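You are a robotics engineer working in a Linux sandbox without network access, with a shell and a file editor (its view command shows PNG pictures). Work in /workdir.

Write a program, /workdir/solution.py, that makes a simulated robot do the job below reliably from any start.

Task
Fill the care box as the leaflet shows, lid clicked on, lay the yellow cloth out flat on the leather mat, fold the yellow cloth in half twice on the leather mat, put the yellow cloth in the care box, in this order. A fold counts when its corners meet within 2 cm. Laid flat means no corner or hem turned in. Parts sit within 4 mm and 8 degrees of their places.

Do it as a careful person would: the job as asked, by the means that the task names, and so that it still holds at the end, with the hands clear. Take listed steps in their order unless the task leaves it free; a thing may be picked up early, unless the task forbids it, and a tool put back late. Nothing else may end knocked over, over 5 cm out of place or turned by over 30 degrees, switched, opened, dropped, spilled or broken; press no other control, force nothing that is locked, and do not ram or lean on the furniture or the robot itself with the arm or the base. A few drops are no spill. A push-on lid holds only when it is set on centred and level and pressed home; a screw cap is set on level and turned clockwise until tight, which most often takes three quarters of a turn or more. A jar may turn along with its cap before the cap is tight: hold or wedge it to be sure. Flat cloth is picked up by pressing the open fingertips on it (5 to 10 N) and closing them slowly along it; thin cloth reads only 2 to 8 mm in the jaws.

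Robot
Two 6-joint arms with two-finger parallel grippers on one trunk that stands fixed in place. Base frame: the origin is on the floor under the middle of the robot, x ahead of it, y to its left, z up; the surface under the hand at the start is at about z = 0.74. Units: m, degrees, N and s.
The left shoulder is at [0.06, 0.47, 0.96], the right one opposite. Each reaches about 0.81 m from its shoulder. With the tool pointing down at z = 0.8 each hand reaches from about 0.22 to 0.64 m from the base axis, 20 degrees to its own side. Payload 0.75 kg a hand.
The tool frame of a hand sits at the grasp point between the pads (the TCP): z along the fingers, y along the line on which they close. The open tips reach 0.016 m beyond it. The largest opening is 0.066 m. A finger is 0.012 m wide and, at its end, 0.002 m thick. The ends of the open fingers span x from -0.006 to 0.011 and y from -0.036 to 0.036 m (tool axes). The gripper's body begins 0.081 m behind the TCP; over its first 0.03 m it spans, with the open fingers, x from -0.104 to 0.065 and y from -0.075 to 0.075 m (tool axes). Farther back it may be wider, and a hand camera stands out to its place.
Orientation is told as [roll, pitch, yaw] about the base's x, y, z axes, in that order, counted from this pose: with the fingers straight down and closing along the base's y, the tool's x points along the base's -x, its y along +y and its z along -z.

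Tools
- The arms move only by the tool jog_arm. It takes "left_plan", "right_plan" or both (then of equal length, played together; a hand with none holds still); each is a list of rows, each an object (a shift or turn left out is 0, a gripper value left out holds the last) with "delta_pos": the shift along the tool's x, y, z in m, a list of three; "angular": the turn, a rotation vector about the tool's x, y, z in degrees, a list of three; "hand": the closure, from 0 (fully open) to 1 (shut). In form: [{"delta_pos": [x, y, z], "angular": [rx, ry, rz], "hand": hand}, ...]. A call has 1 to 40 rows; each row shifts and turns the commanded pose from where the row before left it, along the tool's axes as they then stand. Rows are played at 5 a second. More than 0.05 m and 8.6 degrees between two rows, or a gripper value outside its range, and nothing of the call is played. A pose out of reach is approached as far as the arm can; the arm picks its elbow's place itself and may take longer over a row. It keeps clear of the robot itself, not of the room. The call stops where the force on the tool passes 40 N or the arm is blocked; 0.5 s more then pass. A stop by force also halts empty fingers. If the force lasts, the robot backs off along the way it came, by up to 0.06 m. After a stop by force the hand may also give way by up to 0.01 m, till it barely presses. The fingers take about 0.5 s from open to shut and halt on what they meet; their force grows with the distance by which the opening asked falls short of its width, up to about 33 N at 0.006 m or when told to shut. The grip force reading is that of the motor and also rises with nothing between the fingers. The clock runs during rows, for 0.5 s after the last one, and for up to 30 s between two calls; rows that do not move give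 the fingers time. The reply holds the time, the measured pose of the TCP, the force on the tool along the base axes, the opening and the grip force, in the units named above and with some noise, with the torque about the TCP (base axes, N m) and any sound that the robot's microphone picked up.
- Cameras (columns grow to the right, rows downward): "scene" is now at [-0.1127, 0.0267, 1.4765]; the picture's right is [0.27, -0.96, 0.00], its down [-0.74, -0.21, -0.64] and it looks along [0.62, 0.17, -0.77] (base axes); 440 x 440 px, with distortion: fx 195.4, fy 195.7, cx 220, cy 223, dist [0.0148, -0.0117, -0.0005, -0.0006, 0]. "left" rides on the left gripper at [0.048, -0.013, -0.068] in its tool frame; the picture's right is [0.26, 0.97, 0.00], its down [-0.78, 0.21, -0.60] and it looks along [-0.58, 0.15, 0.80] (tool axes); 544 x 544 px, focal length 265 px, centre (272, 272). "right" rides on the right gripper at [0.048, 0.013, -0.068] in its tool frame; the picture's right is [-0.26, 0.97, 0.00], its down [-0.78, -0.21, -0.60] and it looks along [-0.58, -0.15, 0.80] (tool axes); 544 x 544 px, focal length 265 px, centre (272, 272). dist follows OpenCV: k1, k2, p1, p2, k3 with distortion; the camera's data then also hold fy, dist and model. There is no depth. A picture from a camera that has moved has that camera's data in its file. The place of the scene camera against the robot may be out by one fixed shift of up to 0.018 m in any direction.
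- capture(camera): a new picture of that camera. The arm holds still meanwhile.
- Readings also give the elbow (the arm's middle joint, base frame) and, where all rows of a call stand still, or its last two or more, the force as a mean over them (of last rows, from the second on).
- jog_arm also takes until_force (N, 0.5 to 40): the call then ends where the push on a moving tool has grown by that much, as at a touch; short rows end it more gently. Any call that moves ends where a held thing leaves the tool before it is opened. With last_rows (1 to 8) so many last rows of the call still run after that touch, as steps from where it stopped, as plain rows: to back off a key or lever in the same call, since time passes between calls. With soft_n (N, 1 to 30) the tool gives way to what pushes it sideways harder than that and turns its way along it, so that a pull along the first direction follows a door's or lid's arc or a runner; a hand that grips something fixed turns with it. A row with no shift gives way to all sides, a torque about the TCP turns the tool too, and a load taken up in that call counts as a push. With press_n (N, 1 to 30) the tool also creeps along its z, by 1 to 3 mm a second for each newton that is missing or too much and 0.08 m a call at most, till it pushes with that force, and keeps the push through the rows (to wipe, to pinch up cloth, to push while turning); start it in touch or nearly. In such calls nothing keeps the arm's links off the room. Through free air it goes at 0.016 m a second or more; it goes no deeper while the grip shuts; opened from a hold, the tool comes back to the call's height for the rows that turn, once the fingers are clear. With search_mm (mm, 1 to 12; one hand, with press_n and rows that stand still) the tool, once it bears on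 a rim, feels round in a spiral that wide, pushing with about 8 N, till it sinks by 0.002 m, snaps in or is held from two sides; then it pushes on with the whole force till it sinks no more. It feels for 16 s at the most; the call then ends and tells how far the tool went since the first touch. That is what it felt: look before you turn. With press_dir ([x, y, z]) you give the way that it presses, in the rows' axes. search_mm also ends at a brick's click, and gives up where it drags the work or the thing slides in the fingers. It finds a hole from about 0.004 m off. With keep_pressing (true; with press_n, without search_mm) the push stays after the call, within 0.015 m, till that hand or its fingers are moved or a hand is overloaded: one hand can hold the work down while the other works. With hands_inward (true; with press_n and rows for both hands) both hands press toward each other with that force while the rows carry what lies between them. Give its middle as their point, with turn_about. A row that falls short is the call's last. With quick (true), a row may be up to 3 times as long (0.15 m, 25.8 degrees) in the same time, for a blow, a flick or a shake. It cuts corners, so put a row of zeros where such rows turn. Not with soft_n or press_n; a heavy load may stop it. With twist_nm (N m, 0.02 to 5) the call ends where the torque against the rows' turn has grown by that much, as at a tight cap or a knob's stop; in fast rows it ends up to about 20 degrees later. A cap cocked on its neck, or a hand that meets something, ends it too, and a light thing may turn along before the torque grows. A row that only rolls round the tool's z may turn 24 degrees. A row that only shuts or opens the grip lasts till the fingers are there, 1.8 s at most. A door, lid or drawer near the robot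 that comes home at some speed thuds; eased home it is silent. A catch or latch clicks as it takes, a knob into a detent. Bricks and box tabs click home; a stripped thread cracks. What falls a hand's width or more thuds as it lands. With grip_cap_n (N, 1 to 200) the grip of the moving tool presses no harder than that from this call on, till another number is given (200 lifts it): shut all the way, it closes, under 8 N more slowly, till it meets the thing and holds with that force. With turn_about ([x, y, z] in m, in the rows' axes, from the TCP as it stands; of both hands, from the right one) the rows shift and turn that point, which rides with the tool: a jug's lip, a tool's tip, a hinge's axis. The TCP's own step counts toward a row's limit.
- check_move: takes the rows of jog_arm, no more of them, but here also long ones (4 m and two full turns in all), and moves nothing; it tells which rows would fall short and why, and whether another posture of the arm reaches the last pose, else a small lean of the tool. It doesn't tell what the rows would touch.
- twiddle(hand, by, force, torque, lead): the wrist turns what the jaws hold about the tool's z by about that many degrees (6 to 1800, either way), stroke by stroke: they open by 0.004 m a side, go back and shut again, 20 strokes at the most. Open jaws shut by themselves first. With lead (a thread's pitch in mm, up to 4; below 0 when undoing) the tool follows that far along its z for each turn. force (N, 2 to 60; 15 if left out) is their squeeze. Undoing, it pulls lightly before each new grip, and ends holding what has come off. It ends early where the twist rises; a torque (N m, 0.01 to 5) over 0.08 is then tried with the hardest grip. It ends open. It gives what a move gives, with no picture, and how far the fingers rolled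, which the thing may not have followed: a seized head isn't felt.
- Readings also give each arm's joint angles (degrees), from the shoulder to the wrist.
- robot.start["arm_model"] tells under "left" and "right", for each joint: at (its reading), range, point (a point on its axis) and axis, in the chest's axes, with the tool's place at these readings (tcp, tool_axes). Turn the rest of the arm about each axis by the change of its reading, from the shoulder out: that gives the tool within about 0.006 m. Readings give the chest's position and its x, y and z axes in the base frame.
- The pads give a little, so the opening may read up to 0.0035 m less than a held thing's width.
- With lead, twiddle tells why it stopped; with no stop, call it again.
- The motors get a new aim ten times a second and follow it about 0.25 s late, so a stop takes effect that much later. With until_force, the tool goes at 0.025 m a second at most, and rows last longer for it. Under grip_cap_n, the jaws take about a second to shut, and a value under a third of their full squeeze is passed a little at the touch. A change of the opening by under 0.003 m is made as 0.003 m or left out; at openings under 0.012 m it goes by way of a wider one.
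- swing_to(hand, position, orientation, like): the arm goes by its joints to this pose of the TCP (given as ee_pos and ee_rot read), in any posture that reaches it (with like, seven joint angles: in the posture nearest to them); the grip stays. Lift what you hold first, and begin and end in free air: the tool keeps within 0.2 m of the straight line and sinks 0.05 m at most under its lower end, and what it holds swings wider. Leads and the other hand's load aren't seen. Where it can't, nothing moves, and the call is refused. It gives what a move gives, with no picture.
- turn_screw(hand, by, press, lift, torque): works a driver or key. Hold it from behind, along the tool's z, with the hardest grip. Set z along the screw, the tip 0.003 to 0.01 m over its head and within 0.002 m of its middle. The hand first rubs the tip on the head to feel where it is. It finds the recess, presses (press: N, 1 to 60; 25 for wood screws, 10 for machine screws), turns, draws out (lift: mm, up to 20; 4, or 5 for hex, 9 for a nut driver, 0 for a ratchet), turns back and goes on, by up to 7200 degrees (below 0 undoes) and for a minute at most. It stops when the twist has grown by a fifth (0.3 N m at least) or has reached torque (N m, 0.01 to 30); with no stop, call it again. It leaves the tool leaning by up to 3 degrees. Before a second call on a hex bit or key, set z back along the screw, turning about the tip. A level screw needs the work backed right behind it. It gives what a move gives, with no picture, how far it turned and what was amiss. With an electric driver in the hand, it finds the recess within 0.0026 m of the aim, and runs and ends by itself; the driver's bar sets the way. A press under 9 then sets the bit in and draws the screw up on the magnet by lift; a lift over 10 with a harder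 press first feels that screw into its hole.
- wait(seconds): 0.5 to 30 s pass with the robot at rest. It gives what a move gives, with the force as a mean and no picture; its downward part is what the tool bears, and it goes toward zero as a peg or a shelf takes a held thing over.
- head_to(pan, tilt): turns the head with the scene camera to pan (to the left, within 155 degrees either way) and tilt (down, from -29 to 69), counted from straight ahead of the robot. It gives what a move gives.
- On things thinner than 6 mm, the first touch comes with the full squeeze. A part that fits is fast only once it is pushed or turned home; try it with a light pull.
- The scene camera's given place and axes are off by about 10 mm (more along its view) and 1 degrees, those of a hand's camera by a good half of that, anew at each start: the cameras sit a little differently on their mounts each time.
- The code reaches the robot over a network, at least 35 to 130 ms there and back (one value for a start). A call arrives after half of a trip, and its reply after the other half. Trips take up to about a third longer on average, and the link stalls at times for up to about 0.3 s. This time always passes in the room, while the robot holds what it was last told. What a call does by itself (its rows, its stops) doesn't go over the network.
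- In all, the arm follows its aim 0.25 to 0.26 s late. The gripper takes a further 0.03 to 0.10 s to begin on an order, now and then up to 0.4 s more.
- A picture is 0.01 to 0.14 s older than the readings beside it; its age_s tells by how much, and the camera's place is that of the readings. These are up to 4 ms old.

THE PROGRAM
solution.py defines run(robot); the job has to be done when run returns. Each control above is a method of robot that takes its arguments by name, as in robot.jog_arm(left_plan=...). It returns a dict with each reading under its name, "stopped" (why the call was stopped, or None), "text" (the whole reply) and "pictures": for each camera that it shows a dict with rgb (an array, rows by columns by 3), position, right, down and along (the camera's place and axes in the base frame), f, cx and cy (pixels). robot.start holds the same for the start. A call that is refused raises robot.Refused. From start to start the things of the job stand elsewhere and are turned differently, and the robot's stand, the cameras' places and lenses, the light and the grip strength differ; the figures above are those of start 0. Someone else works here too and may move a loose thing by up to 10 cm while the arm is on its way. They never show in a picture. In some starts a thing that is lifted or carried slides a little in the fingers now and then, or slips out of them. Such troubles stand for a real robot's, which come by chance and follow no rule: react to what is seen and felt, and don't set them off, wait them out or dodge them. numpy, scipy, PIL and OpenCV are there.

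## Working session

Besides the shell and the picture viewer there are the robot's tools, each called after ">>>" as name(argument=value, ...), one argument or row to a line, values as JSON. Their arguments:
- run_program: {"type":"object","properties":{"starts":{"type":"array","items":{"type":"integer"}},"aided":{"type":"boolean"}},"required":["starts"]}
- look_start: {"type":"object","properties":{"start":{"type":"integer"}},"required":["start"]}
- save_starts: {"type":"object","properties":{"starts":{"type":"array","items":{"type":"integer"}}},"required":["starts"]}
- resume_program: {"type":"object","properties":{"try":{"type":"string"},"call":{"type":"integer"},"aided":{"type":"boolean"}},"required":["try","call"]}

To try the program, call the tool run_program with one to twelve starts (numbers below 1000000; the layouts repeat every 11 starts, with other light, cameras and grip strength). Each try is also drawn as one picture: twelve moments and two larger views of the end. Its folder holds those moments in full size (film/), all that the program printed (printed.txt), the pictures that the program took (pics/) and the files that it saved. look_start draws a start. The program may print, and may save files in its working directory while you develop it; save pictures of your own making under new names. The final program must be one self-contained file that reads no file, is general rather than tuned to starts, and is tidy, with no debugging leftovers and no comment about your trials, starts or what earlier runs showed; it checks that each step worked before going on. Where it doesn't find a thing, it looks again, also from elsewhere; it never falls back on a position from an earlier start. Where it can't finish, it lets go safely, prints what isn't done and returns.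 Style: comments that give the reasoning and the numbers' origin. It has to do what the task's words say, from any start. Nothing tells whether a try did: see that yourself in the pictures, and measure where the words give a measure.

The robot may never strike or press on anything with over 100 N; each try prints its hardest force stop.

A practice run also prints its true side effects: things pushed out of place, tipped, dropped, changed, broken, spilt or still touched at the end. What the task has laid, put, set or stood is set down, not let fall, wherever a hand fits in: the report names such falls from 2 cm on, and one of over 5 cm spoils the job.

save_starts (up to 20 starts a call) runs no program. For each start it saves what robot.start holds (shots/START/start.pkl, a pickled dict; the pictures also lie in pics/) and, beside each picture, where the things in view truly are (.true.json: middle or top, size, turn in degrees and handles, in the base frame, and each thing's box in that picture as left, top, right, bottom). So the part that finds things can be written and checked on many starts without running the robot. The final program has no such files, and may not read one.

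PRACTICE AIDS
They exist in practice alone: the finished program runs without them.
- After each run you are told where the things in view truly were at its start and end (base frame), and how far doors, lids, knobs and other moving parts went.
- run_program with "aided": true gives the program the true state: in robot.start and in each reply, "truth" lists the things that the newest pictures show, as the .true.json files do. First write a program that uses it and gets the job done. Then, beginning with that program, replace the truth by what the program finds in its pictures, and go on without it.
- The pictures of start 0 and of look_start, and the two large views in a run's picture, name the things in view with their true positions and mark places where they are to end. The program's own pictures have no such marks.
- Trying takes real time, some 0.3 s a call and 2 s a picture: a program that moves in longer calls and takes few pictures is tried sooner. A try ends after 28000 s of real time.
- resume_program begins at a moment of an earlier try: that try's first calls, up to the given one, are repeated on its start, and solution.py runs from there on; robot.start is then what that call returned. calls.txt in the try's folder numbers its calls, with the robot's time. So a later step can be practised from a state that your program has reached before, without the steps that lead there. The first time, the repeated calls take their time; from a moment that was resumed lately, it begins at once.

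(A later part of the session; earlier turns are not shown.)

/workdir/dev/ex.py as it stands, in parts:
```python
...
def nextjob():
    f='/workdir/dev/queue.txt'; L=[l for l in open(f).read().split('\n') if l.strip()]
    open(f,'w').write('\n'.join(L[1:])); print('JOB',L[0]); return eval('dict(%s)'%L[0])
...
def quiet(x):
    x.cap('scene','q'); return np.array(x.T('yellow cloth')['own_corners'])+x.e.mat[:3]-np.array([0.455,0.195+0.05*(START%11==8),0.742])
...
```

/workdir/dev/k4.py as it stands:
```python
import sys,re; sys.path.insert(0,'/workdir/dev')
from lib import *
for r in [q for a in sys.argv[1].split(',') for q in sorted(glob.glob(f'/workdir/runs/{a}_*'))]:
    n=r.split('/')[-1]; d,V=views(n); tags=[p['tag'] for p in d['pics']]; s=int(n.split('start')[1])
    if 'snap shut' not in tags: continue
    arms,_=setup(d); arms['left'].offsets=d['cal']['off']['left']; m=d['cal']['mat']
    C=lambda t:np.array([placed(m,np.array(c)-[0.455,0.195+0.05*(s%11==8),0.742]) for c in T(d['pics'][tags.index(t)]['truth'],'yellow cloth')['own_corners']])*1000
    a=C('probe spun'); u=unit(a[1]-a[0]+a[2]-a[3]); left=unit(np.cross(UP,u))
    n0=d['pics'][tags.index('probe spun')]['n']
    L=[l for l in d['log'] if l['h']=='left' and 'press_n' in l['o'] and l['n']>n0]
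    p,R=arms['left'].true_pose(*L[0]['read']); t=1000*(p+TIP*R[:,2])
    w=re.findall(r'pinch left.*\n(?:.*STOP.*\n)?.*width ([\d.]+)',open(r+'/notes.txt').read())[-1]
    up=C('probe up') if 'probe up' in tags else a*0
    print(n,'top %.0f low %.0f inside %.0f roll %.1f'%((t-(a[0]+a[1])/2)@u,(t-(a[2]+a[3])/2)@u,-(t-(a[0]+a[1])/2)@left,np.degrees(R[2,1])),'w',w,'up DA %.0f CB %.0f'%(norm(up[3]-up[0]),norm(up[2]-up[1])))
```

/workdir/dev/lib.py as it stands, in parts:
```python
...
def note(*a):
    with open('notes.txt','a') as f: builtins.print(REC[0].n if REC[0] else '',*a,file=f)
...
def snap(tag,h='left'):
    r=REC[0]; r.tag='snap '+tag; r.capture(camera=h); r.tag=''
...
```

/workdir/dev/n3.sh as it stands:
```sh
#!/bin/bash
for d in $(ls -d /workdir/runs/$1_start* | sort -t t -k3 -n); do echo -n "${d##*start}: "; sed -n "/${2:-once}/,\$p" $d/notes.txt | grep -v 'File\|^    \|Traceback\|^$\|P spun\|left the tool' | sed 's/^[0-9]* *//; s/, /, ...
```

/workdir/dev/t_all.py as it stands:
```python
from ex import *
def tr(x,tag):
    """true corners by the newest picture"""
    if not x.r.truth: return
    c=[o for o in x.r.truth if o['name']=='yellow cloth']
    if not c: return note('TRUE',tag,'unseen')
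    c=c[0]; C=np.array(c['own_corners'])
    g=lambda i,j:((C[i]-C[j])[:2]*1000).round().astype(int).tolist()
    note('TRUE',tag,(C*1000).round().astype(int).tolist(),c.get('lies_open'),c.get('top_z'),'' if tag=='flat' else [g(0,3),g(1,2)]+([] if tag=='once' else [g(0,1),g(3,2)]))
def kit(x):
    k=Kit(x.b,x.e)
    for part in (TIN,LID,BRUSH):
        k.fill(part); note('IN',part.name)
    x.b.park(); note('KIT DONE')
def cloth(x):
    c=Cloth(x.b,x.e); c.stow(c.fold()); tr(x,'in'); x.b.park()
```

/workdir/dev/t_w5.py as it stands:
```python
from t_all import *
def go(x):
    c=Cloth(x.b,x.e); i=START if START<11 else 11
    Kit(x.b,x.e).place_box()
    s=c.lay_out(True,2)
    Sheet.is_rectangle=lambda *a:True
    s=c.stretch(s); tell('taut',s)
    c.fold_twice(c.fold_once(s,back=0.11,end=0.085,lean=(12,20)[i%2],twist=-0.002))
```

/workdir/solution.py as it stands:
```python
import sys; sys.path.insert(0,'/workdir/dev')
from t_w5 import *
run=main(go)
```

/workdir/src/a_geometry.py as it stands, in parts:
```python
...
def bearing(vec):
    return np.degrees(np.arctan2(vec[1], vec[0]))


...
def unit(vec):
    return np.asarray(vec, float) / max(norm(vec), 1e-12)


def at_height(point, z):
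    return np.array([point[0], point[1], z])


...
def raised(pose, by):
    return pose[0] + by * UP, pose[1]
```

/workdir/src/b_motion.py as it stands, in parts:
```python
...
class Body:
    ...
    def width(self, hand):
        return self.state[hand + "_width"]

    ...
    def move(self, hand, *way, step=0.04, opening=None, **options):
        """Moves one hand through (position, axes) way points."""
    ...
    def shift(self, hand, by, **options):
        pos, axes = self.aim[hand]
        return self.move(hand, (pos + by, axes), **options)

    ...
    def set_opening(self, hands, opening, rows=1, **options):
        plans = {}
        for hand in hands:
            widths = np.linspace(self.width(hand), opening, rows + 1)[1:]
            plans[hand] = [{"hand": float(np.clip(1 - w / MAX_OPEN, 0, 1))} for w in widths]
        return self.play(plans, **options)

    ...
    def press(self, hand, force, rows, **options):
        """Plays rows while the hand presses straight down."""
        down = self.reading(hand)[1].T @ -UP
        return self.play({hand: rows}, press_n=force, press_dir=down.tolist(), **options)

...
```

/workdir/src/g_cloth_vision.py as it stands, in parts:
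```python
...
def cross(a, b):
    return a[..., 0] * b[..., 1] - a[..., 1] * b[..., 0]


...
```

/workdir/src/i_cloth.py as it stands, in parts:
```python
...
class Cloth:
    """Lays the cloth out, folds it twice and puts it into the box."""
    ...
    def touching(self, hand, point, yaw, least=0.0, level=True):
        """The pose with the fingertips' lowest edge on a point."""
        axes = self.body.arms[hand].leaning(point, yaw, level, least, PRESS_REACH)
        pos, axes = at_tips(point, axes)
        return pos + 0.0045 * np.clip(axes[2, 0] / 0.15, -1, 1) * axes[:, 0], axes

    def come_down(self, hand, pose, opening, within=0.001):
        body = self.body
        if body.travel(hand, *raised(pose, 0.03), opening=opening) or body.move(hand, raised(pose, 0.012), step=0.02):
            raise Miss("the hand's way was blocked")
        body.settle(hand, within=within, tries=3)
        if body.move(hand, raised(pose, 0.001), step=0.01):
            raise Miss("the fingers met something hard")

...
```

>>> run_program(
  starts=[0,1,2,3,4,5,6,7,8,9,10,15],
  aided=true,
)

```text
start 0: the program ran to its end; ended at 293 s after 166 calls; force stops 0; side effects: none; picture: runs/137_start0/film.png
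truly, at the start (base frame, m): care box middle [0.435, 0.39, 0.753], turned -28.0 degrees; polish tin middle [0.567, -0.036, 0.759], turned -91.0 degrees; polish brush middle [0.638, -0.175, 0.757], turned 77.0 degrees; polish tin lid middle [0.513, -0.116, 0.745], turned -83.0 degrees; yellow cloth middle [0.389, -0.132, 0.758], its own corners [[0.358, -0.022, 0.741], [0.364, -0.124, 0.741], [0.49, -0.228, 0.741], [0.319, -0.151, 0.741]], 24% lying open; leather mat top [0.455, 0.195, 0.742], turned -90.0 degrees; care box top [0.418, 0.357, 0.747], turned -28.0 degrees; long candle arm middle [0.31, -0.595, 0.769], turned -90.0 degrees; candlestick foot middle [0.49, -0.595, 0.819], turned -90.0 degrees; drip pan middle [0.41, -0.355, 0.745], turned -90.0 degrees; drip pan middle [0.315, -0.355, 0.745], turned -90.0 degrees
truly, at the end (base frame, m): care box middle [0.454, 0.505, 0.751], turned -90.0 degrees; polish tin middle [0.567, -0.036, 0.759], turned -91.0 degrees; polish brush middle [0.638, -0.175, 0.757], turned 77.0 degrees; polish tin lid middle [0.513, -0.116, 0.745], turned -83.0 degrees; yellow cloth middle [0.415, 0.255, 0.755], its own corners [[0.335, 0.232, 0.749], [0.466, 0.142, 0.742], [0.387, 0.224, 0.745], [0.412, 0.396, 0.759]], 29% lying open; leather mat top [0.455, 0.195, 0.742], turned -90.0 degrees; care box top [0.417, 0.505, 0.745], turned -90.0 degrees; drip pan middle [0.315, -0.355, 0.745], turned -90.0 degrees; drip pan middle [0.41, -0.355, 0.745], turned -90.0 degrees; long candle arm middle [0.31, -0.595, 0.769], turned -90.0 degrees; drip pan middle [0.315, -0.26, 0.745], turned -90.0 degrees; drip pan middle [0.41, -0.26, 0.745], turned -90.0 degrees; drip pan middle [0.5, -0.307, 0.745], turned -90.0 degrees; candlestick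 foot middle [0.49, -0.595, 0.819], turned -90.0 degrees; short candle arm middle [0.585, -0.32, 0.767], turned -90.0 degrees; care kit leaflet middle [0.791, 0.219, 0.873], turned -81.0 degrees
Trouble('the cloth does not lie flat')

start 1: the program ran to its end; ended at 263 s after 152 calls; force stops 0; side effects: none; picture: runs/137_start1/film.png
truly, at the start (base frame, m): care box middle [0.425, 0.459, 0.752], turned 81.0 degrees; polish tin middle [0.517, -0.023, 0.759], turned -69.0 degrees; polish brush middle [0.651, -0.134, 0.757], turned 77.0 degrees; polish tin lid middle [0.557, -0.11, 0.745], turned 173.0 degrees; yellow cloth middle [0.389, -0.132, 0.758], its own corners [[0.358, -0.022, 0.741], [0.364, -0.124, 0.741], [0.49, -0.229, 0.741], [0.319, -0.151, 0.741]], 24% lying open; leather mat top [0.455, 0.195, 0.742], turned -90.0 degrees; care box top [0.461, 0.453, 0.746], turned 81.0 degrees; drip pan middle [0.315, -0.26, 0.745], turned -90.0 degrees; drip pan middle [0.41, -0.26, 0.745], turned -90.0 degrees; drip pan middle [0.315, -0.355, 0.745], turned -90.0 degrees; drip pan middle [0.5, -0.307, 0.745], turned -90.0 degrees; drip pan middle [0.41, -0.355, 0.745], turned -90.0 degrees; short candle arm middle [0.585, -0.32, 0.767], turned -90.0 degrees
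truly, at the end (base frame, m): care box middle [0.459, 0.499, 0.751], turned -92.0 degrees; polish tin middle [0.517, -0.023, 0.759], turned -69.0 degrees; polish brush middle [0.651, -0.134, 0.757], turned 77.0 degrees; polish tin lid middle [0.557, -0.11, 0.745], turned 173.0 degrees; yellow cloth middle [0.408, 0.284, 0.757], its own corners [[0.36, 0.339, 0.743], [0.436, 0.178, 0.75], [0.368, 0.199, 0.743], [0.346, 0.332, 0.758]], 23% lying open; leather mat top [0.455, 0.195, 0.742], turned -90.0 degrees; care box top [0.422, 0.501, 0.745], turned -92.0 degrees; drip pan middle [0.315, -0.355, 0.745], turned -90.0 degrees; drip pan middle [0.41, -0.355, 0.745], turned -90.0 degrees; long candle arm middle [0.31, -0.595, 0.769], turned -90.0 degrees; drip pan middle [0.315, -0.26, 0.745], turned -90.0 degrees; drip pan middle [0.41, -0.26, 0.745], turned -90.0 degrees; drip pan middle [0.5, -0.307, 0.745], turned -90.0 degrees; candlestick foot middle [0.49, -0.595, 0.819], turned -90.0 degrees; short candle arm middle [0.585, -0.32, 0.767], turned -90.0 degrees; flat offcut middle [0.265, 0.752, 0.888], turned -173.0 degrees
Trouble('the cloth does not lie flat')

start 2: the program ran to its end; ended at 266 s after 157 calls; force stops 0; side effects: none; picture: runs/137_start2/film.png
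truly, at the start (base frame, m): care box middle [0.457, 0.382, 0.753], turned 84.0 degrees; polish tin middle [0.476, -0.088, 0.759], turned -104.0 degrees; polish brush middle [0.615, -0.075, 0.757], turned -3.0 degrees; polish tin lid middle [0.607, -0.167, 0.745], turned 68.0 degrees; yellow cloth middle [0.389, -0.132, 0.758], its own corners [[0.358, -0.022, 0.741], [0.364, -0.124, 0.741], [0.49, -0.229, 0.741], [0.319, -0.151, 0.741]], 24% lying open; leather mat top [0.455, 0.195, 0.742], turned -90.0 degrees; care box top [0.494, 0.378, 0.747], turned 84.0 degrees; drip pan middle [0.315, -0.26, 0.745], turned -90.0 degrees; drip pan middle [0.41, -0.26, 0.745], turned -90.0 degrees; drip pan middle [0.5, -0.307, 0.745], turned -90.0 degrees; drip pan middle [0.315, -0.355, 0.745], turned -90.0 degrees; drip pan middle [0.41, -0.355, 0.745], turned -90.0 degrees; short candle arm middle [0.585, -0.32, 0.767], turned -90.0 degrees
truly, at the end (base frame, m): care box middle [0.442, 0.504, 0.751], turned -90.0 degrees; polish tin middle [0.476, -0.088, 0.759], turned -104.0 degrees; polish brush middle [0.615, -0.075, 0.757], turned -3.0 degrees; polish tin lid middle [0.607, -0.167, 0.745], turned 68.0 degrees; yellow cloth middle [0.414, 0.243, 0.761], its own corners [[0.345, 0.302, 0.747], [0.477, 0.227, 0.751], [0.369, 0.242, 0.743], [0.437, 0.186, 0.743]], 21% lying open; leather mat top [0.455, 0.195, 0.742], turned -90.0 degrees; care box top [0.405, 0.504, 0.745], turned -90.0 degrees; drip pan middle [0.315, -0.355, 0.745], turned -90.0 degrees; drip pan middle [0.41, -0.355, 0.745], turned -90.0 degrees; long candle arm middle [0.31, -0.595, 0.769], turned -90.0 degrees; drip pan middle [0.315, -0.26, 0.745], turned -90.0 degrees; drip pan middle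 [0.41, -0.26, 0.745], turned -90.0 degrees; drip pan middle [0.5, -0.307, 0.745], turned -90.0 degrees; candlestick foot middle [0.49, -0.595, 0.819], turned -90.0 degrees; short candle arm middle [0.585, -0.32, 0.767], turned -90.0 degrees; care kit leaflet middle [0.798, 0.187, 0.873], turned -89.0 degrees
Trouble('the cloth does not lie flat')

start 3: the program ran to its end; ended at 317 s after 187 calls; force stops 0; side effects: none; picture: runs/137_start3/film.png
truly, at the start (base frame, m): care box middle [0.387, 0.442, 0.752], turned -178.0 degrees; polish tin middle [0.661, 0.179, 0.76], turned -9.0 degrees; polish brush middle [0.559, -0.066, 0.757], turned -2.0 degrees; polish tin lid middle [0.614, -0.151, 0.745], turned 100.0 degrees; yellow cloth middle [0.389, -0.132, 0.758], its own corners [[0.358, -0.022, 0.741], [0.364, -0.124, 0.741], [0.49, -0.228, 0.741], [0.319, -0.151, 0.741]], 24% lying open; leather mat top [0.455, 0.195, 0.742], turned -90.0 degrees; care box top [0.385, 0.479, 0.746], turned -178.0 degrees; drip pan middle [0.315, -0.26, 0.745], turned -90.0 degrees; drip pan middle [0.41, -0.26, 0.745], turned -90.0 degrees; drip pan middle [0.5, -0.307, 0.745], turned -90.0 degrees; drip pan middle [0.315, -0.355, 0.745], turned -90.0 degrees; drip pan middle [0.41, -0.355, 0.745], turned -90.0 degrees; care kit leaflet middle [0.812, 0.159, 0.873], turned -87.0 degrees; short candle arm middle [0.585, -0.32, 0.767], turned -90.0 degrees
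truly, at the end (base frame, m): care box middle [0.456, 0.501, 0.751], turned -90.0 degrees; polish tin middle [0.661, 0.179, 0.76], turned -9.0 degrees; polish brush middle [0.559, -0.066, 0.757], turned -2.0 degrees; polish tin lid middle [0.614, -0.151, 0.745], turned 100.0 degrees; yellow cloth middle [0.405, 0.119, 0.75], its own corners [[0.474, 0.185, 0.743], [0.477, 0.19, 0.743], [0.509, 0.113, 0.745], [0.488, 0.153, 0.743]], 27% lying open; leather mat top [0.455, 0.195, 0.742], turned -90.0 degrees; care box top [0.419, 0.502, 0.745], turned -90.0 degrees; drip pan middle [0.315, -0.355, 0.745], turned -90.0 degrees; drip pan middle [0.41, -0.355, 0.745], turned -90.0 degrees; long candle arm middle [0.31, -0.595, 0.769], turned -90.0 degrees; drip pan middle [0.315, -0.26, 0.745], turned -90.0 degrees; drip pan middle [0.41, -0.26, 0.745], turned -90.0 degrees; drip pan middle [0.5, -0.307, 0.745], turned -90.0 degrees; candlestick foot middle [0.49, -0.595, 0.819], turned -90.0 degrees; short candle arm middle [0.585, -0.32, 0.767], turned -90.0 degrees; care kit leaflet middle [0.812, 0.159, 0.873], turned -87.0 degrees

start 4: the program ran to its end; ended at 278 s after 162 calls; force stops 0; side effects: none; picture: runs/137_start4/film.png
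truly, at the start (base frame, m): care box middle [0.489, 0.428, 0.752], turned -101.0 degrees; polish tin middle [0.465, -0.044, 0.759], turned -2.0 degrees; polish brush middle [0.68, -0.155, 0.757], turned -9.0 degrees; polish tin lid middle [0.568, -0.142, 0.745], turned 91.0 degrees; yellow cloth middle [0.389, -0.132, 0.758], its own corners [[0.358, -0.022, 0.741], [0.364, -0.124, 0.741], [0.49, -0.229, 0.741], [0.319, -0.151, 0.741]], 24% lying open; leather mat top [0.455, 0.195, 0.742], turned -90.0 degrees; care box top [0.453, 0.435, 0.746], turned -101.0 degrees; long candle arm middle [0.31, -0.595, 0.769], turned -90.0 degrees; candlestick foot middle [0.49, -0.595, 0.819], turned -90.0 degrees
truly, at the end (base frame, m): care box middle [0.442, 0.502, 0.751], turned -91.0 degrees; polish tin middle [0.465, -0.044, 0.759], turned -2.0 degrees; polish brush middle [0.68, -0.155, 0.757], turned -9.0 degrees; polish tin lid middle [0.568, -0.142, 0.745], turned 91.0 degrees; yellow cloth middle [0.408, 0.302, 0.762], its own corners [[0.369, 0.31, 0.745], [0.36, 0.336, 0.751], [0.362, 0.336, 0.752], [0.447, 0.223, 0.743]], 20% lying open; leather mat top [0.455, 0.195, 0.742], turned -90.0 degrees; care box top [0.405, 0.503, 0.745], turned -91.0 degrees; drip pan middle [0.315, -0.355, 0.745], turned -90.0 degrees; drip pan middle [0.41, -0.355, 0.745], turned -90.0 degrees; long candle arm middle [0.31, -0.595, 0.769], turned -90.0 degrees; drip pan middle [0.315, -0.26, 0.745], turned -90.0 degrees; drip pan middle [0.41, -0.26, 0.745], turned -90.0 degrees; drip pan middle [0.5, -0.307, 0.745], turned -90.0 degrees; candlestick foot middle [0.49, -0.595, 0.819], turned -90.0 degrees; short candle arm middle [0.585, -0.32, 0.767], turned -90.0 degrees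; flat offcut middle [0.265, 0.752, 0.888], turned -173.0 degrees
Trouble('the cloth does not lie flat')

start 5: the program ran to its end; ended at 324 s after 188 calls; force stops 0; side effects: none; picture: runs/137_start5/film.png
truly, at the start (base frame, m): care box middle [0.471, 0.415, 0.753], turned -11.0 degrees; polish tin middle [0.521, -0.056, 0.759], turned 172.0 degrees; polish brush middle [0.608, -0.087, 0.757], turned 102.0 degrees; polish tin lid middle [0.522, -0.142, 0.745], turned 95.0 degrees; yellow cloth middle [0.389, -0.132, 0.758], its own corners [[0.358, -0.022, 0.741], [0.364, -0.124, 0.741], [0.49, -0.228, 0.741], [0.319, -0.151, 0.741]], 24% lying open; leather mat top [0.455, 0.195, 0.742], turned -90.0 degrees; care box top [0.464, 0.378, 0.747], turned -11.0 degrees; drip pan middle [0.315, -0.26, 0.745], turned -90.0 degrees; drip pan middle [0.41, -0.26, 0.745], turned -90.0 degrees; drip pan middle [0.315, -0.355, 0.745], turned -90.0 degrees; drip pan middle [0.5, -0.307, 0.745], turned -90.0 degrees; drip pan middle [0.41, -0.355, 0.745], turned -90.0 degrees; short candle arm middle [0.585, -0.32, 0.767], turned -90.0 degrees
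truly, at the end (base frame, m): care box middle [0.45, 0.501, 0.751], turned -91.0 degrees; polish tin middle [0.521, -0.056, 0.759], turned 172.0 degrees; polish brush middle [0.608, -0.087, 0.757], turned 102.0 degrees; polish tin lid middle [0.522, -0.142, 0.745], turned 95.0 degrees; yellow cloth middle [0.432, 0.095, 0.751], its own corners [[0.48, 0.187, 0.743], [0.482, 0.193, 0.744], [0.532, 0.019, 0.743], [0.428, 0.065, 0.747]], 31% lying open; leather mat top [0.455, 0.195, 0.742], turned -90.0 degrees; care box top [0.413, 0.502, 0.745], turned -91.0 degrees; drip pan middle [0.315, -0.355, 0.745], turned -90.0 degrees; drip pan middle [0.41, -0.355, 0.745], turned -90.0 degrees; long candle arm middle [0.31, -0.595, 0.769], turned -90.0 degrees; drip pan middle [0.315, -0.26, 0.745], turned -90.0 degrees; drip pan middle [0.41, -0.26, 0.745], turned -90.0 degrees; drip pan middle [0.5, -0.307, 0.745], turned -90.0 degrees; candlestick foot middle [0.49, -0.595, 0.819], turned -90.0 degrees; short candle arm middle [0.585, -0.32, 0.767], turned -90.0 degrees; care kit leaflet middle [0.821, 0.158, 0.873], turned -92.0 degrees

start 6: the program ran to its end; ended at 279 s after 170 calls; force stops 0; side effects: care cloth is still touched; picture: runs/137_start6/film.png
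truly, at the start (base frame, m): care box middle [0.489, 0.421, 0.753], turned -162.0 degrees; polish tin middle [0.576, -0.02, 0.759], turned -97.0 degrees; polish brush middle [0.676, 0.196, 0.757], turned -101.0 degrees; polish tin lid middle [0.616, -0.114, 0.745], turned -123.0 degrees; yellow cloth middle [0.389, -0.132, 0.758], its own corners [[0.358, -0.022, 0.741], [0.364, -0.124, 0.741], [0.49, -0.229, 0.741], [0.319, -0.151, 0.741]], 24% lying open; leather mat top [0.455, 0.195, 0.742], turned -90.0 degrees; care box top [0.478, 0.456, 0.746], turned -162.0 degrees; long candle arm middle [0.31, -0.595, 0.769], turned -90.0 degrees; candlestick foot middle [0.49, -0.595, 0.819], turned -90.0 degrees; drip pan middle [0.41, -0.355, 0.745], turned -90.0 degrees; drip pan middle [0.315, -0.355, 0.745], turned -90.0 degrees; candlestick leaflet middle [0.779, -0.595, 0.873], turned -90.0 degrees; drip pan middle [0.5, -0.307, 0.745], turned -90.0 degrees
truly, at the end (base frame, m): care box middle [0.45, 0.504, 0.751], turned -91.0 degrees; polish tin middle [0.576, -0.02, 0.759], turned -97.0 degrees; polish brush middle [0.676, 0.196, 0.757], turned -101.0 degrees; polish tin lid middle [0.616, -0.114, 0.745], turned -123.0 degrees; yellow cloth middle [0.426, 0.14, 0.747], its own corners [[0.33, 0.247, 0.744], [0.552, 0.18, 0.743], [0.566, 0.177, 0.743], [0.329, 0.245, 0.743]], 44% lying open; leather mat top [0.455, 0.195, 0.742], turned -90.0 degrees; care box top [0.413, 0.504, 0.745], turned -91.0 degrees; drip pan middle [0.41, -0.26, 0.745], turned -90.0 degrees; drip pan middle [0.315, -0.26, 0.745], turned -90.0 degrees; care kit leaflet middle [0.813, 0.153, 0.873], turned -90.0 degrees; drip pan middle [0.41, -0.355, 0.745], turned -90.0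 degrees; short candle arm middle [0.585, -0.32, 0.767], turned -90.0 degrees; drip pan middle [0.315, -0.355, 0.745], turned -90.0 degrees
Miss("the cloth's crease was not gripped")

start 7: the program ran to its end; ended at 288 s after 171 calls; force stops 0; side effects: care tin is still touched; care cloth is still touched; picture: runs/137_start7/film.png
truly, at the start (base frame, m): care box middle [0.454, 0.416, 0.753], turned 59.0 degrees; polish tin middle [0.493, -0.046, 0.759], turned -85.0 degrees; polish brush middle [0.628, -0.075, 0.757], turned -74.0 degrees; polish tin lid middle [0.661, 0.113, 0.747], turned 31.0 degrees; yellow cloth middle [0.389, -0.132, 0.758], its own corners [[0.358, -0.022, 0.741], [0.364, -0.124, 0.741], [0.49, -0.229, 0.741], [0.319, -0.151, 0.741]], 24% lying open; leather mat top [0.455, 0.195, 0.742], turned -90.0 degrees; care box top [0.486, 0.397, 0.747], turned 59.0 degrees; drip pan middle [0.315, -0.26, 0.745], turned -90.0 degrees; drip pan middle [0.41, -0.26, 0.745], turned -90.0 degrees; drip pan middle [0.315, -0.355, 0.745], turned -90.0 degrees; drip pan middle [0.41, -0.355, 0.745], turned -90.0 degrees; drip pan middle [0.5, -0.307, 0.745], turned -90.0 degrees
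truly, at the end (base frame, m): care box middle [0.445, 0.502, 0.751], turned -91.0 degrees; polish brush middle [0.628, -0.075, 0.757], turned -74.0 degrees; polish tin lid middle [0.661, 0.113, 0.747], turned 31.0 degrees; yellow cloth middle [0.442, 0.132, 0.745], its own corners [[0.302, 0.197, 0.746], [0.559, 0.22, 0.743], [0.572, 0.214, 0.743], [0.302, 0.194, 0.743]], 47% lying open; leather mat top [0.455, 0.195, 0.742], turned -90.0 degrees; care box top [0.408, 0.503, 0.745], turned -91.0 degrees; drip pan middle [0.41, -0.26, 0.745], turned -90.0 degrees; drip pan middle [0.315, -0.26, 0.745], turned -90.0 degrees; drip pan middle [0.5, -0.307, 0.745], turned -90.0 degrees; care kit leaflet middle [0.809, 0.185, 0.873], turned -90.0 degrees; short candle arm middle [0.585, -0.32, 0.767], turned -90.0 degrees; drip pan middle [0.41, -0.355, 0.745], turned -90.0 degrees; drip pan middle [0.315, -0.355, 0.745], turned -90.0 degrees
Miss("the cloth's crease was not gripped")

start 8: the program ran to its end; ended at 307 s after 193 calls; force stops 0; side effects: none; picture: runs/137_start8/film.png
truly, at the start (base frame, m): care box middle [0.537, 0.444, 0.753], turned -9.0 degrees; polish tin middle [0.483, -0.009, 0.759], turned 81.0 degrees; polish brush middle [0.625, 0.081, 0.759], turned 124.0 degrees; polish tin lid middle [0.615, -0.061, 0.745], turned -85.0 degrees; yellow cloth middle [0.389, -0.082, 0.758], its own corners [[0.358, 0.028, 0.741], [0.364, -0.074, 0.741], [0.49, -0.179, 0.741], [0.319, -0.101, 0.741]], 24% lying open; leather mat top [0.455, 0.245, 0.742], turned -90.0 degrees; care box top [0.531, 0.408, 0.747], turned -9.0 degrees; drip pan middle [0.315, -0.21, 0.745], turned -90.0 degrees; drip pan middle [0.41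, -0.21, 0.745], turned -90.0 degrees; care kit leaflet middle [0.805, 0.309, 0.873], turned -87.0 degrees; drip pan middle [0.315, -0.305, 0.745], turned -90.0 degrees; drip pan middle [0.41, -0.305, 0.745], turned -90.0 degrees
truly, at the end (base frame, m): care box middle [0.524, 0.564, 0.751], turned -90.0 degrees; polish tin middle [0.483, -0.009, 0.759], turned 81.0 degrees; polish brush middle [0.625, 0.081, 0.759], turned 124.0 degrees; polish tin lid middle [0.615, -0.061, 0.745], turned -85.0 degrees; yellow cloth middle [0.409, 0.164, 0.749], its own corners [[0.48, 0.23, 0.743], [0.484, 0.231, 0.743], [0.517, 0.145, 0.744], [0.432, 0.148, 0.742]], 29% lying open; leather mat top [0.455, 0.245, 0.742], turned -90.0 degrees; care box top [0.487, 0.565, 0.745], turned -90.0 degrees; drip pan middle [0.315, -0.21, 0.745], turned -90.0 degrees; drip pan middle [0.315, -0.305, 0.745], turned -90.0 degrees; drip pan middle [0.41, -0.21, 0.745], turned -90.0 degrees; drip pan middle [0.41, -0.305, 0.745], turned -90.0 degrees; drip pan middle [0.5, -0.257, 0.745], turned -90.0 degrees; short candle arm middle [0.585, -0.27, 0.767], turned -90.0 degrees; long candle arm middle [0.31, -0.545, 0.769], turned -90.0 degrees; care kit leaflet middle [0.805, 0.309, 0.873], turned -87.0 degrees; candlestick foot middle [0.49, -0.545, 0.819], turned -90.0 degrees

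start 9: the program ran to its end; ended at 322 s after 184 calls; force stops 0; side effects: none; picture: runs/137_start9/film.png
truly, at the start (base frame, m): care box middle [0.414, 0.419, 0.753], turned 177.0 degrees; polish tin middle [0.59, -0.036, 0.759], turned -91.0 degrees; polish brush middle [0.645, -0.203, 0.757], turned -90.0 degrees; polish tin lid middle [0.522, -0.143, 0.745], turned 49.0 degrees; yellow cloth middle [0.389, -0.132, 0.758], its own corners [[0.358, -0.022, 0.741], [0.364, -0.124, 0.741], [0.49, -0.229, 0.741], [0.319, -0.151, 0.741]], 24% lying open; leather mat top [0.455, 0.195, 0.742], turned -90.0 degrees; care box top [0.416, 0.456, 0.746], turned 177.0 degrees; long candle arm middle [0.31, -0.595, 0.769], turned -90.0 degrees; candlestick foot middle [0.49, -0.595, 0.819], turned -90.0 degrees; care kit leaflet middle [0.771, 0.144, 0.873], turned -89.0 degrees; drip pan middle [0.41, -0.355, 0.745], turned -90.0 degrees; drip pan middle [0.315, -0.355, 0.745], turned -90.0 degrees
truly, at the end (base frame, m): care box middle [0.444, 0.502, 0.751], turned -90.0 degrees; polish tin middle [0.59, -0.036, 0.759], turned -91.0 degrees; polish brush middle [0.645, -0.203, 0.757], turned -90.0 degrees; polish tin lid middle [0.522, -0.143, 0.745], turned 49.0 degrees; yellow cloth middle [0.413, 0.116, 0.751], its own corners [[0.461, 0.19, 0.743], [0.465, 0.189, 0.743], [0.454, 0.137, 0.743], [0.444, 0.122, 0.742]], 27% lying open; leather mat top [0.455, 0.195, 0.742], turned -90.0 degrees; care box top [0.407, 0.502, 0.745], turned -90.0 degrees; drip pan middle [0.315, -0.355, 0.745], turned -90.0 degrees; drip pan middle [0.41, -0.355, 0.745], turned -90.0 degrees; long candle arm middle [0.31, -0.595, 0.769], turned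 -90.0 degrees; drip pan middle [0.315, -0.26, 0.745], turned -90.0 degrees; drip pan middle [0.41, -0.26, 0.745], turned -90.0 degrees; drip pan middle [0.5, -0.307, 0.745], turned -90.0 degrees; care kit leaflet middle [0.771, 0.144, 0.873], turned -89.0 degrees; candlestick foot middle [0.49, -0.595, 0.819], turned -90.0 degrees; short candle arm middle [0.585, -0.32, 0.767], turned -90.0 degrees

start 10: the program ran to its end; ended at 302 s after 190 calls; force stops 0; side effects: none; picture: runs/137_start10/film.png
truly, at the start (base frame, m): care box middle [0.491, 0.42, 0.753], turned -123.0 degrees; polish tin middle [0.479, -0.052, 0.759], turned 141.0 degrees; polish brush middle [0.599, -0.077, 0.757], turned -94.0 degrees; polish tin lid middle [0.688, -0.198, 0.745], turned -65.0 degrees; yellow cloth middle [0.389, -0.132, 0.758], its own corners [[0.358, -0.022, 0.741], [0.364, -0.124, 0.741], [0.49, -0.229, 0.741], [0.319, -0.151, 0.741]], 24% lying open; leather mat top [0.455, 0.195, 0.742], turned -90.0 degrees; care box top [0.46, 0.441, 0.746], turned -123.0 degrees; drip pan middle [0.315, -0.26, 0.745], turned -90.0 degrees; drip pan middle [0.41, -0.26, 0.745], turned -90.0 degrees; drip pan middle [0.5, -0.307, 0.745], turned -90.0 degrees; drip pan middle [0.315, -0.355, 0.745], turned -90.0 degrees; drip pan middle [0.41, -0.355, 0.745], turned -90.0 degrees; short candle arm middle [0.585, -0.32, 0.767], turned -90.0 degrees
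truly, at the end (base frame, m): care box middle [0.446, 0.503, 0.751], turned -91.0 degrees; polish tin middle [0.479, -0.052, 0.759], turned 141.0 degrees; polish brush middle [0.599, -0.077, 0.757], turned -94.0 degrees; polish tin lid middle [0.688, -0.198, 0.745], turned -65.0 degrees; yellow cloth middle [0.421, 0.091, 0.751], its own corners [[0.466, 0.189, 0.743], [0.467, 0.188, 0.743], [0.492, 0.023, 0.743], [0.418, 0.062, 0.742]], 29% lying open; leather mat top [0.455, 0.195, 0.742], turned -90.0 degrees; care box top [0.409, 0.504, 0.745], turned -91.0 degrees; drip pan middle [0.315, -0.355, 0.745], turned -90.0 degrees; drip pan middle [0.41, -0.355, 0.745], turned -90.0 degrees; long candle arm middle [0.31, -0.595, 0.769], turned -90.0 degrees; drip pan middle [0.315, -0.26, 0.745], turned -90.0 degrees; drip pan middle [0.41, -0.26, 0.745], turned -90.0 degrees; drip pan middle [0.5, -0.307, 0.745], turned -90.0 degrees; candlestick foot middle [0.49, -0.595, 0.819], turned -90.0 degrees; short candle arm middle [0.585, -0.32, 0.767], turned -90.0 degrees; care kit leaflet middle [0.8, 0.261, 0.873], turned -88.0 degrees

start 15: the program ran to its end; ended at 312 s after 188 calls; force stops 0; side effects: none; picture: runs/137_start15/film.png
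truly, at the start (base frame, m): care box middle [0.489, 0.428, 0.752], turned -101.0 degrees; polish tin middle [0.465, -0.044, 0.759], turned -2.0 degrees; polish brush middle [0.68, -0.155, 0.757], turned -9.0 degrees; polish tin lid middle [0.568, -0.142, 0.745], turned 91.0 degrees; yellow cloth middle [0.389, -0.132, 0.758], its own corners [[0.358, -0.022, 0.741], [0.364, -0.124, 0.741], [0.49, -0.229, 0.741], [0.319, -0.151, 0.741]], 24% lying open; leather mat top [0.455, 0.195, 0.742], turned -90.0 degrees; care box top [0.453, 0.435, 0.746], turned -101.0 degrees; drip pan middle [0.315, -0.26, 0.745], turned -90.0 degrees; drip pan middle [0.41, -0.26, 0.745], turned -90.0 degrees; drip pan middle [0.315, -0.355, 0.745], turned -90.0 degrees
truly, at the end (base frame, m): care box middle [0.438, 0.505, 0.751], turned -91.0 degrees; polish tin middle [0.465, -0.044, 0.759], turned -2.0 degrees; polish brush middle [0.68, -0.155, 0.757], turned -9.0 degrees; polish tin lid middle [0.568, -0.142, 0.745], turned 91.0 degrees; yellow cloth middle [0.398, 0.286, 0.755], its own corners [[0.372, 0.205, 0.743], [0.371, 0.34, 0.76], [0.417, 0.213, 0.748], [0.367, 0.151, 0.743]], 28% lying open; leather mat top [0.455, 0.195, 0.742], turned -90.0 degrees; care box top [0.401, 0.505, 0.745], turned -91.0 degrees; drip pan middle [0.315, -0.355, 0.745], turned -90.0 degrees; drip pan middle [0.41, -0.355, 0.745], turned -90.0 degrees; long candle arm middle [0.31, -0.595, 0.769], turned -90.0 degrees; drip pan middle [0.315, -0.26, 0.745], turned -90.0 degrees; drip pan middle [0.41, -0.26, 0.745], turned -90.0 degrees; drip pan middle [0.5, -0.307, 0.745], turned -90.0 degrees; candlestick foot middle [0.49, -0.595, 0.819], turned -90.0 degrees; short candle arm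 middle [0.585, -0.32, 0.767], turned -90.0 degrees; flat offcut middle [0.265, 0.752, 0.888], turned -173.0 degrees
Trouble('the cloth does not lie flat')
```

```bash
cd /workdir; dev/n3.sh 137 ' flat '
```

```text
0: flat z751 [284,286,292,294,399,418]|tips [[555.0,42.0],[284.0,336.0]]|rough [0.421 0.19 0.748] 0.97|take left [283.0,337.0] True [7,-90]|l 0|w18|line 0.239|take left [458.0,102.0] True [151,69]|l 0|w2|line 0.231|take left [461.0,112.0] True [-179,95]|l 0|w2|line 0.221|no corner of the cloth was found; trying again|lib.Trouble: the cloth does not lie flat|
1: flat z749 [284,288,290,293,398,418]|tips [[285.0,334.0]]|rough [0.423 0.192 0.747] 0.97|take left [283.0,335.0] True [3,-92]|l 0|w24|line 0.233|take left [469.0,120.0] True [160,66]|l 0|w2|line 0.185|take left [475.0,165.0] True [172,88]|l 0|w82|line 0.159|no corner of the cloth was found; trying again|lib.Trouble: the cloth does not lie flat|
2: 
3: flat z749 [284,288,292,292,401,417]|taut 0.931 [283,289,282,284] [394,411] [103,107,94,102] [441,182] -1 TRUE 0|l 0|w19|r 24|w23|up D [-3,-4] CB [-47,-7] 911|q [[-55,12,4],[-11,22,-24]] [748,753]|once z758 [8,14]|once D [0,-8] CB [-11,-8] 758|spun z758 [6,15]|l 22|w19|r 35|w3|up D [-11,-21] B [15,0,8] C [11,-50,-26] 925|q [[53,11,-100],[38,16,-66]] [750,757]|twice z783 [6,35,39,45,80,83]|end D [14,-32] B [3,5,0] C [35,-72,2] 783|
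4: flat z750 [284,287,292,292,402,415]|tips [[563.0,38.0]]|rough [0.435 0.195 0.749] 0.97|take left [563.0,38.0] True [175,79]|l 32|w23|line 0.263|take left [413.0,82.0] True [94,0]|l 0|w|take left [420.0,61.0] True [96,2]|l 0|w16|line 0.191|take left [412.0,132.0] True [123,49]|l 0|w23|line 0.124|no corner of the cloth was found; trying again|lib.Trouble: the cloth does not lie flat|
5: flat z747 [287,289,293,293,406,416]|taut 0.938 [284,290,285,281] [393,413] [104,106,98,100] [445,185] 0 TRUE 0.|l 0|w18|r 25|w22|up D [-7,4] CB [-22,5] 917|q [[-54,14,0],[-7,20,-27]] [748,753]|once z756 [4,6]|once D [-5,3] CB [2,3] 756|spun z755 [3,6]|l 22|w22|r 42|w18|up D [-13,-74] B [33,-6,3] C [77,-103,-34] 926|q [[42,8,-80],[80,27,-119]] [756,754]|twice z770 [6,114,133,139,176,181]|end D [-52,-122] B [2,6,1] C [52,-168,0] 770|
6: flat z748 [284,286,291,293,398,418]|taut 0.933 [281,289,283,284] [392,412] [100,107,99,102] [442,183] 0 TRUE 0.|l 0|w2|r 26|w19|up D [-3,3] CB [-22,2] 912|q [[-21,19,-34],[10,26,-44]] [751,751]|once z754 [2,4]|once D [-4,1] CB [2,0] 754|spun z757 [1,4]|l 22|w29|r 35|w|lib.Miss: the cloth's crease was not gripped|
7: flat z749 [284,289,292,292,399,419]|taut 0.937 [281,291,284,283] [397,408] [105,106,95,105] [452,183] 0 TRUE 0.|l 0|w2|r 27|w2|up D [-9,1] CB [-23,1] 915|q [[-52,16,1],[-5,17,-34]] [749,753]|once z761 [2,4]|once D [-4,0] CB [2,0] 761|spun z757 [2,3]|l 22|w2|r 69|w|lib.Miss: the cloth's crease was not gripped|
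8: flat z748 [285,287,290,290,397,418]|SHORT [('right',[486.0,155.0,801.0],[486.0,155.0,769.0])]|SHORT [('right',[411.0,-117.0,982.0],[330.0,-420.0,1080.0])]|SHORT [('right',[408.0,-121.0,984.0],[330.0,-420.0,1080.0])]|SHORT [('right',[409.0,-122.0,988.0],[330.0,-420.0,1080.0])]|taut 0.963 [281,289,292,288] [414,398] [98,102,100,109] [424,245] -1 TRUE 0|l 0|w2|r 34|w2|up D [-4,-11] CB [-9,-6] 910|q [[-16,10,-57],[-171,-19,140]] [752,759]|SHORT [('right',[322.0,-268.0,1016.0],[330.0,-420.0,1080.0])]|SHORT [('right',[327.0,-265.0,1017.0],[330.0,-420.0,1080.0])]|SHORT [('right',[330.0,-261.0,1018.0],[330.0,-420.0,1080.0])]|once z755 [7,11]|once D [-8,-8] CB [-1,-7] 755|SHORT [('right',[332.0,-269.0,1021.0],[330.0,-420.0,1080.0])]|SHORT [('right',[331.0,-269.0,1020.0],[330.0,-420.0,1080.0])]|SHORT [('right',[331.0,-270.0,1020.0],[330.0,-420.0,1080.0])]|spun z759 [7,11]|l 22|w2|r 37|w23|up D [-33,-60] B [33,-9,8] C [30,-64,-29] 919|q [[60,19,-129],[-175,-19,150]] [753,757]|SHORT [('right',[326.0,-234.0,1007.0],[330.0,-420.0,1080.0])]|SHORT [('right',[324.0,-238.0,1008.0],[330.0,-420.0,1080.0])]|SHORT [('right',[323.0,-236.0,1009.0],[330.0,-420.0,1080.0])]|twice z780 [4,85,92,93,95,98]|end D [-48,-82] B [4,1,0] C [37,-85,1] 780|
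9: flat z749 [283,287,292,292,396,420]|taut 0.928 [282,288,281,285] [392,411] [101,105,99,102] [444,182] 0 TRUE 0.|l 0|w17|r 26|w2|up D [-9,2] CB [-27,0] 915|q [[-65,16,11],[-10,17,-30]] [748,753]|once z758 [2,5]|once D [-4,3] CB [2,0] 758|spun z755 [2,5]|l 22|w17|r 38|w27|up D [2,-47] B [25,-7,2] C [23,-39,-31] 921|q [[56,7,-94],[56,22,-98]] [751,753]|twice z772 [4,18,53,53,70,70]|end D [-17,-68] B [4,-1,0] C [-7,-53,0] 772|
10: flat z750 [286,288,292,292,403,415]|taut 0.928 [283,288,280,282] [390,411] [107,109,102,97] [444,178] 0 TRUE 0.|l 0|w21|r 24|w2|up D [-3,-9] CB [-32,-13] 914|q [[-21,21,-37],[8,26,-42]] [751,753]|once z757 [9,13]|once D [9,-9] CB [-3,-9] 757|spun z757 [10,13]|l 22|w21|r 37|w42|up D [-28,-92] B [12,-5,7] C [58,-104,-32] 924|q [[26,9,-65],[57,24,-98]] [755,756]|twice z783 [1,84,135,136,167,168]|end D [-48,-127] B [1,-1,0] C [26,-166,0] 783|
15: flat z751 [283,286,286,293,394,417]|tips [[550.0,41.0]]|rough [0.427 0.195 0.749] 0.95|take left [550.0,40.0] True [169,78]|l 29|w21|line 0.246|take left [396.0,90.0] True [178,81]|l 0|w16|line 0.231|take left [451.0,103.0] True [129,50]|l 0|w23|line 0.183|no corner of the cloth was found; trying again|lib.Trouble: the cloth does not lie flat|
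```

```bash
cd /workdir; grep -h " flat " runs/137_start{0,1,4,15,3,5}/notes.txt | cut -c1-110; cat runs/137_start2/notes.txt | grep -v "^  File\|^    " | head -20 | cut -c1-120; python3 dev/k4.py 137;  python3 dev/k5.py 137_start3,137_start5,137_start6,137_start7,137_start9,137_start10 shut,4cm 6 240
```

```text
100 flat 0.919 [284, 285, 289, 287] [412, 397] [96, 104, 75, 103] [419, 188] -2 TRUE 0.97 z751 [284, 286, 292,
88 flat 0.868 [278, 275, 264, 286] [394, 386] [96, 137, 63, 102] [416, 187] -2 TRUE 0.97 z749 [284, 288, 290, 
87 flat 0.913 [272, 290, 291, 288] [411, 394] [94, 56, 91, 98] [433, 196] -5 TRUE 0.97 z750 [284, 287, 292, 29
117 flat 0.944 [284, 283, 293, 281] [413, 392] [106, 102, 100, 96] [430, 196] -5 TRUE 0.95 z751 [283, 286, 286
89 flat 0.932 [286, 286, 289, 287] [411, 401] [95, 105, 91, 102] [423, 189] -3 TRUE 0.97 z749 [284, 288, 292, 
91 flat 0.966 [286, 288, 291, 286] [410, 404] [102, 107, 100, 107] [431, 196] -3 TRUE 0.99 z747 [287, 289, 293
43    tips [[496.0, -229.0], [327.0, -153.0]]
43 rough [ 0.402 -0.16   0.747] 0.21
47    take left [326.0, -151.0] True [23, -79]
54    pinch left [ 1.1 -4.8  0.6] 33
55    width 0.0
66 a corner of the cloth was lost from sight; trying again
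80    tips [[293.0, -196.0], [481.0, -222.0]]
80 rough [ 0.382 -0.174  0.747] 0.23
83    take right [480.0, -223.0] True [140, -134]
90    pinch right [-0.3  0.3 -2.6] 0
91    width 0.0021
106    take left [309.0, 55.0] False [-78, -158]
113    pinch left [ 1.6 -1.5  3.3] 0
115    width 0.0082
118    line 0.123
124    take left [341.0, 215.0] True [94, 19]
129    pinch left [ 1.1 -0.1  1.9] 0
130    width 0.0022
133    line 0.173
139    take left [418.0, 157.0] True [134, 48]
137_start10 top 6 low -3 inside 11 roll 0.3 w 0.0021 up DA 15 CB 35
137_start3 top 3 low -5 inside 12 roll 0.0 w 0.0019 up DA 5 CB 50
137_start5 top 4 low 7 inside 14 roll 0.3 w 0.0022 up DA 9 CB 24
137_start6 top 5 low 6 inside 18 roll 0.6 w 0.0029 up DA 5 CB 23
137_start7 top 2 low 3 inside 11 roll 0.5 w 0.002 up DA 10 CB 24
137_start8 top 6 low -1 inside 16 roll 0.3 w 0.002 up DA 12 CB 12
137_start9 top 1 low 2 inside 10 roll 0.1 w 0.0017 up DA 10 CB 28
```

View /workdir/dev/m.png

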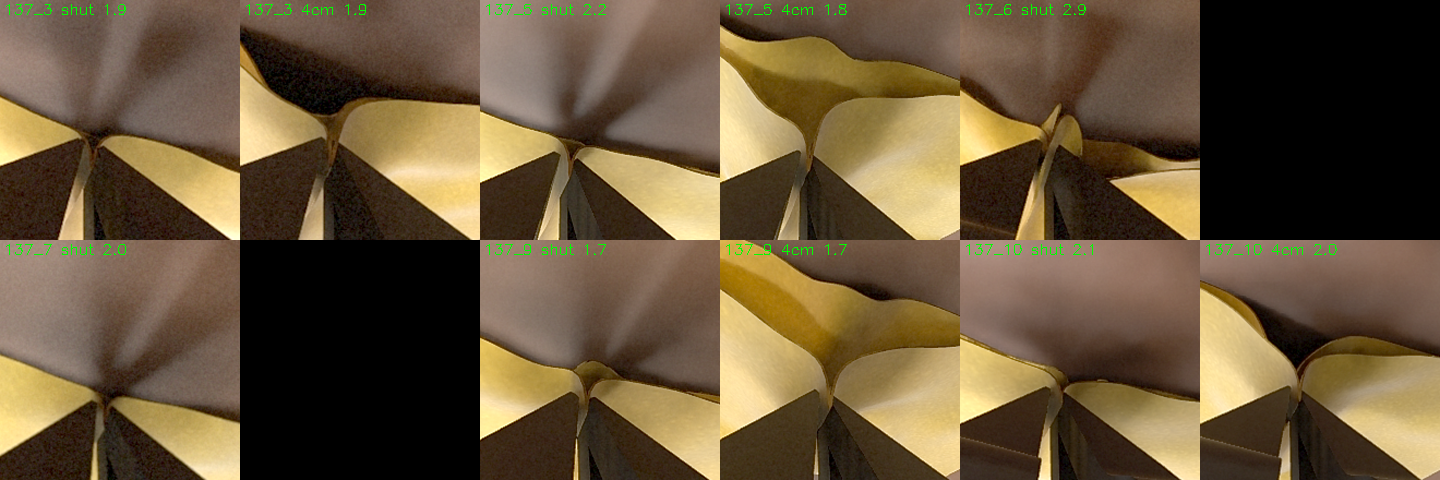

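```bash
cd /workdir; cat > dev/t_w6.py <<'E'
from t_all import *
def pinch2(c,hand,pose,opening,force=7,rows=7,squeeze=15):
    body=c.body; c.come_down(hand,pose,opening); body.press(hand,force,[{}]*5)
    rs=[{'hand':float(1-w/MAX_OPEN)} for w in np.linspace(opening,0,rows+1)[1:]]
    if body.press(hand,force,rs+[{}],grip_cap_n=squeeze) or body.width(hand)>0.006: body.press(hand,7,[{'hand':1.0},{},{}],grip_cap_n=200)
    return body.width(hand)
def go(x):
    c=Cloth(x.b,x.e); b=x.b; J=nextjob()
    C=quiet(x); u=unit(at_height(C[1]-C[0]+C[2]-C[3],0)); left=np.cross(UP,u); mid=C.mean(0)
    for k,(site,(op,ins,force)) in enumerate(zip((0.0,0.092,-0.092),J['T'])):
        if k:
            C=quiet(x); i,j=((1,2),(0,3))[k-1]; end=(C[i]+C[j])/2; e=unit(at_height(mid-end,0)); p=end+0.063*e; l=np.cross(UP,e*np.sign(e@u))
        else: p,l=mid,left
        p=at_height(p,c.z)-ins/1000*l
        w=pinch2(c,'left',c.touching('left',p,bearing(-l),J.get('lean',22)),op/1000,force,J.get('rows',7)); snap('s%d'%k)
        D=quiet(x); pose=b.aim['left']; b.shift('left',0.06*UP,step=0.012); snap('u%d'%k)
        note('T',op,ins,force,'w %.1f>%.1f'%(1000*w,1000*b.width('left')),((D-C)@u*1000).round().astype(int).tolist())
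        b.move('left',raised(pose,0.006),step=0.012); b.set_opening(['left'],0.03,2); b.shift('left',0.04*UP,step=0.015); b.set_opening(['left'],MAX_OPEN,grip_cap_n=200)
E
sed -i 's/t_w5/t_w6/' solution.py; for s in 5 9 6; do grep "P spun" runs/137_start$s/notes.txt; done; grep "P spun" runs/134_start4/notes.txt
cat > dev/queue.txt <<'E'
T=[(54,14,7),(44,22,7),(54,22,7)]
T=[(54,14,7),(44,22,7),(44,14,16)]
T=[(54,22,7),(44,14,3),(54,14,16)]
E
```

```text
154    P spun A [276, 183] D [-3, -5] CB [-3, 0] 755
153    P spun A [273, 178] D [-3, -4] CB [0, 2] 755
154    P spun A [304, 236] D [-4, -2] CB [1, 1] 757
22    P spun A [299, 218] D [-4, -2] CB [1, -2] 756
```

>>> resume_program(
  try="137_start5",
  call=154,
  aided=true,
)

```text
start 5: the program ran to its end; ended at 329 s after 49 calls; force stops 0; side effects: none; picture: runs/138_start5/film.png
truly, at the start (base frame, m): care box middle [0.471, 0.415, 0.753], turned -11.0 degrees; polish tin middle [0.521, -0.056, 0.759], turned 172.0 degrees; polish brush middle [0.608, -0.087, 0.757], turned 102.0 degrees; polish tin lid middle [0.522, -0.142, 0.745], turned 95.0 degrees; yellow cloth middle [0.389, -0.132, 0.758], its own corners [[0.358, -0.022, 0.741], [0.364, -0.124, 0.741], [0.49, -0.228, 0.741], [0.319, -0.151, 0.741]], 24% lying open; leather mat top [0.455, 0.195, 0.742], turned -90.0 degrees; care box top [0.464, 0.378, 0.747], turned -11.0 degrees; drip pan middle [0.315, -0.26, 0.745], turned -90.0 degrees; drip pan middle [0.41, -0.26, 0.745], turned -90.0 degrees; drip pan middle [0.315, -0.355, 0.745], turned -90.0 degrees; drip pan middle [0.5, -0.307, 0.745], turned -90.0 degrees; drip pan middle [0.41, -0.355, 0.745], turned -90.0 degrees; short candle arm middle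 [0.585, -0.32, 0.767], turned -90.0 degrees
truly, at the end (base frame, m): care box middle [0.45, 0.501, 0.751], turned -91.0 degrees; polish tin middle [0.521, -0.056, 0.759], turned 172.0 degrees; polish brush middle [0.608, -0.087, 0.757], turned 102.0 degrees; polish tin lid middle [0.522, -0.142, 0.745], turned 95.0 degrees; yellow cloth middle [0.437, 0.149, 0.747], its own corners [[0.376, 0.207, 0.743], [0.511, 0.23, 0.743], [0.57, 0.232, 0.743], [0.292, 0.199, 0.743]], 47% lying open; leather mat top [0.455, 0.195, 0.742], turned -90.0 degrees; care box top [0.413, 0.502, 0.745], turned -91.0 degrees; drip pan middle [0.315, -0.355, 0.745], turned -90.0 degrees; drip pan middle [0.41, -0.355, 0.745], turned -90.0 degrees; long candle arm middle [0.31, -0.595, 0.769], turned -90.0 degrees; drip pan middle [0.315, -0.26, 0.745], turned -90.0 degrees; drip pan middle [0.41, -0.26, 0.745], turned -90.0 degrees; drip pan middle [0.5, -0.307, 0.745], turned -90.0 degrees; candlestick foot middle [0.49, -0.595, 0.819], turned -90.0 degrees; short candle arm middle [0.585, -0.32, 0.767], turned -90.0 degrees; care kit leaflet middle [0.821, 0.158, 0.873], turned -92.0 degrees
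JOB T=[(54,14,7),(44,22,7),(54,22,7)]
```

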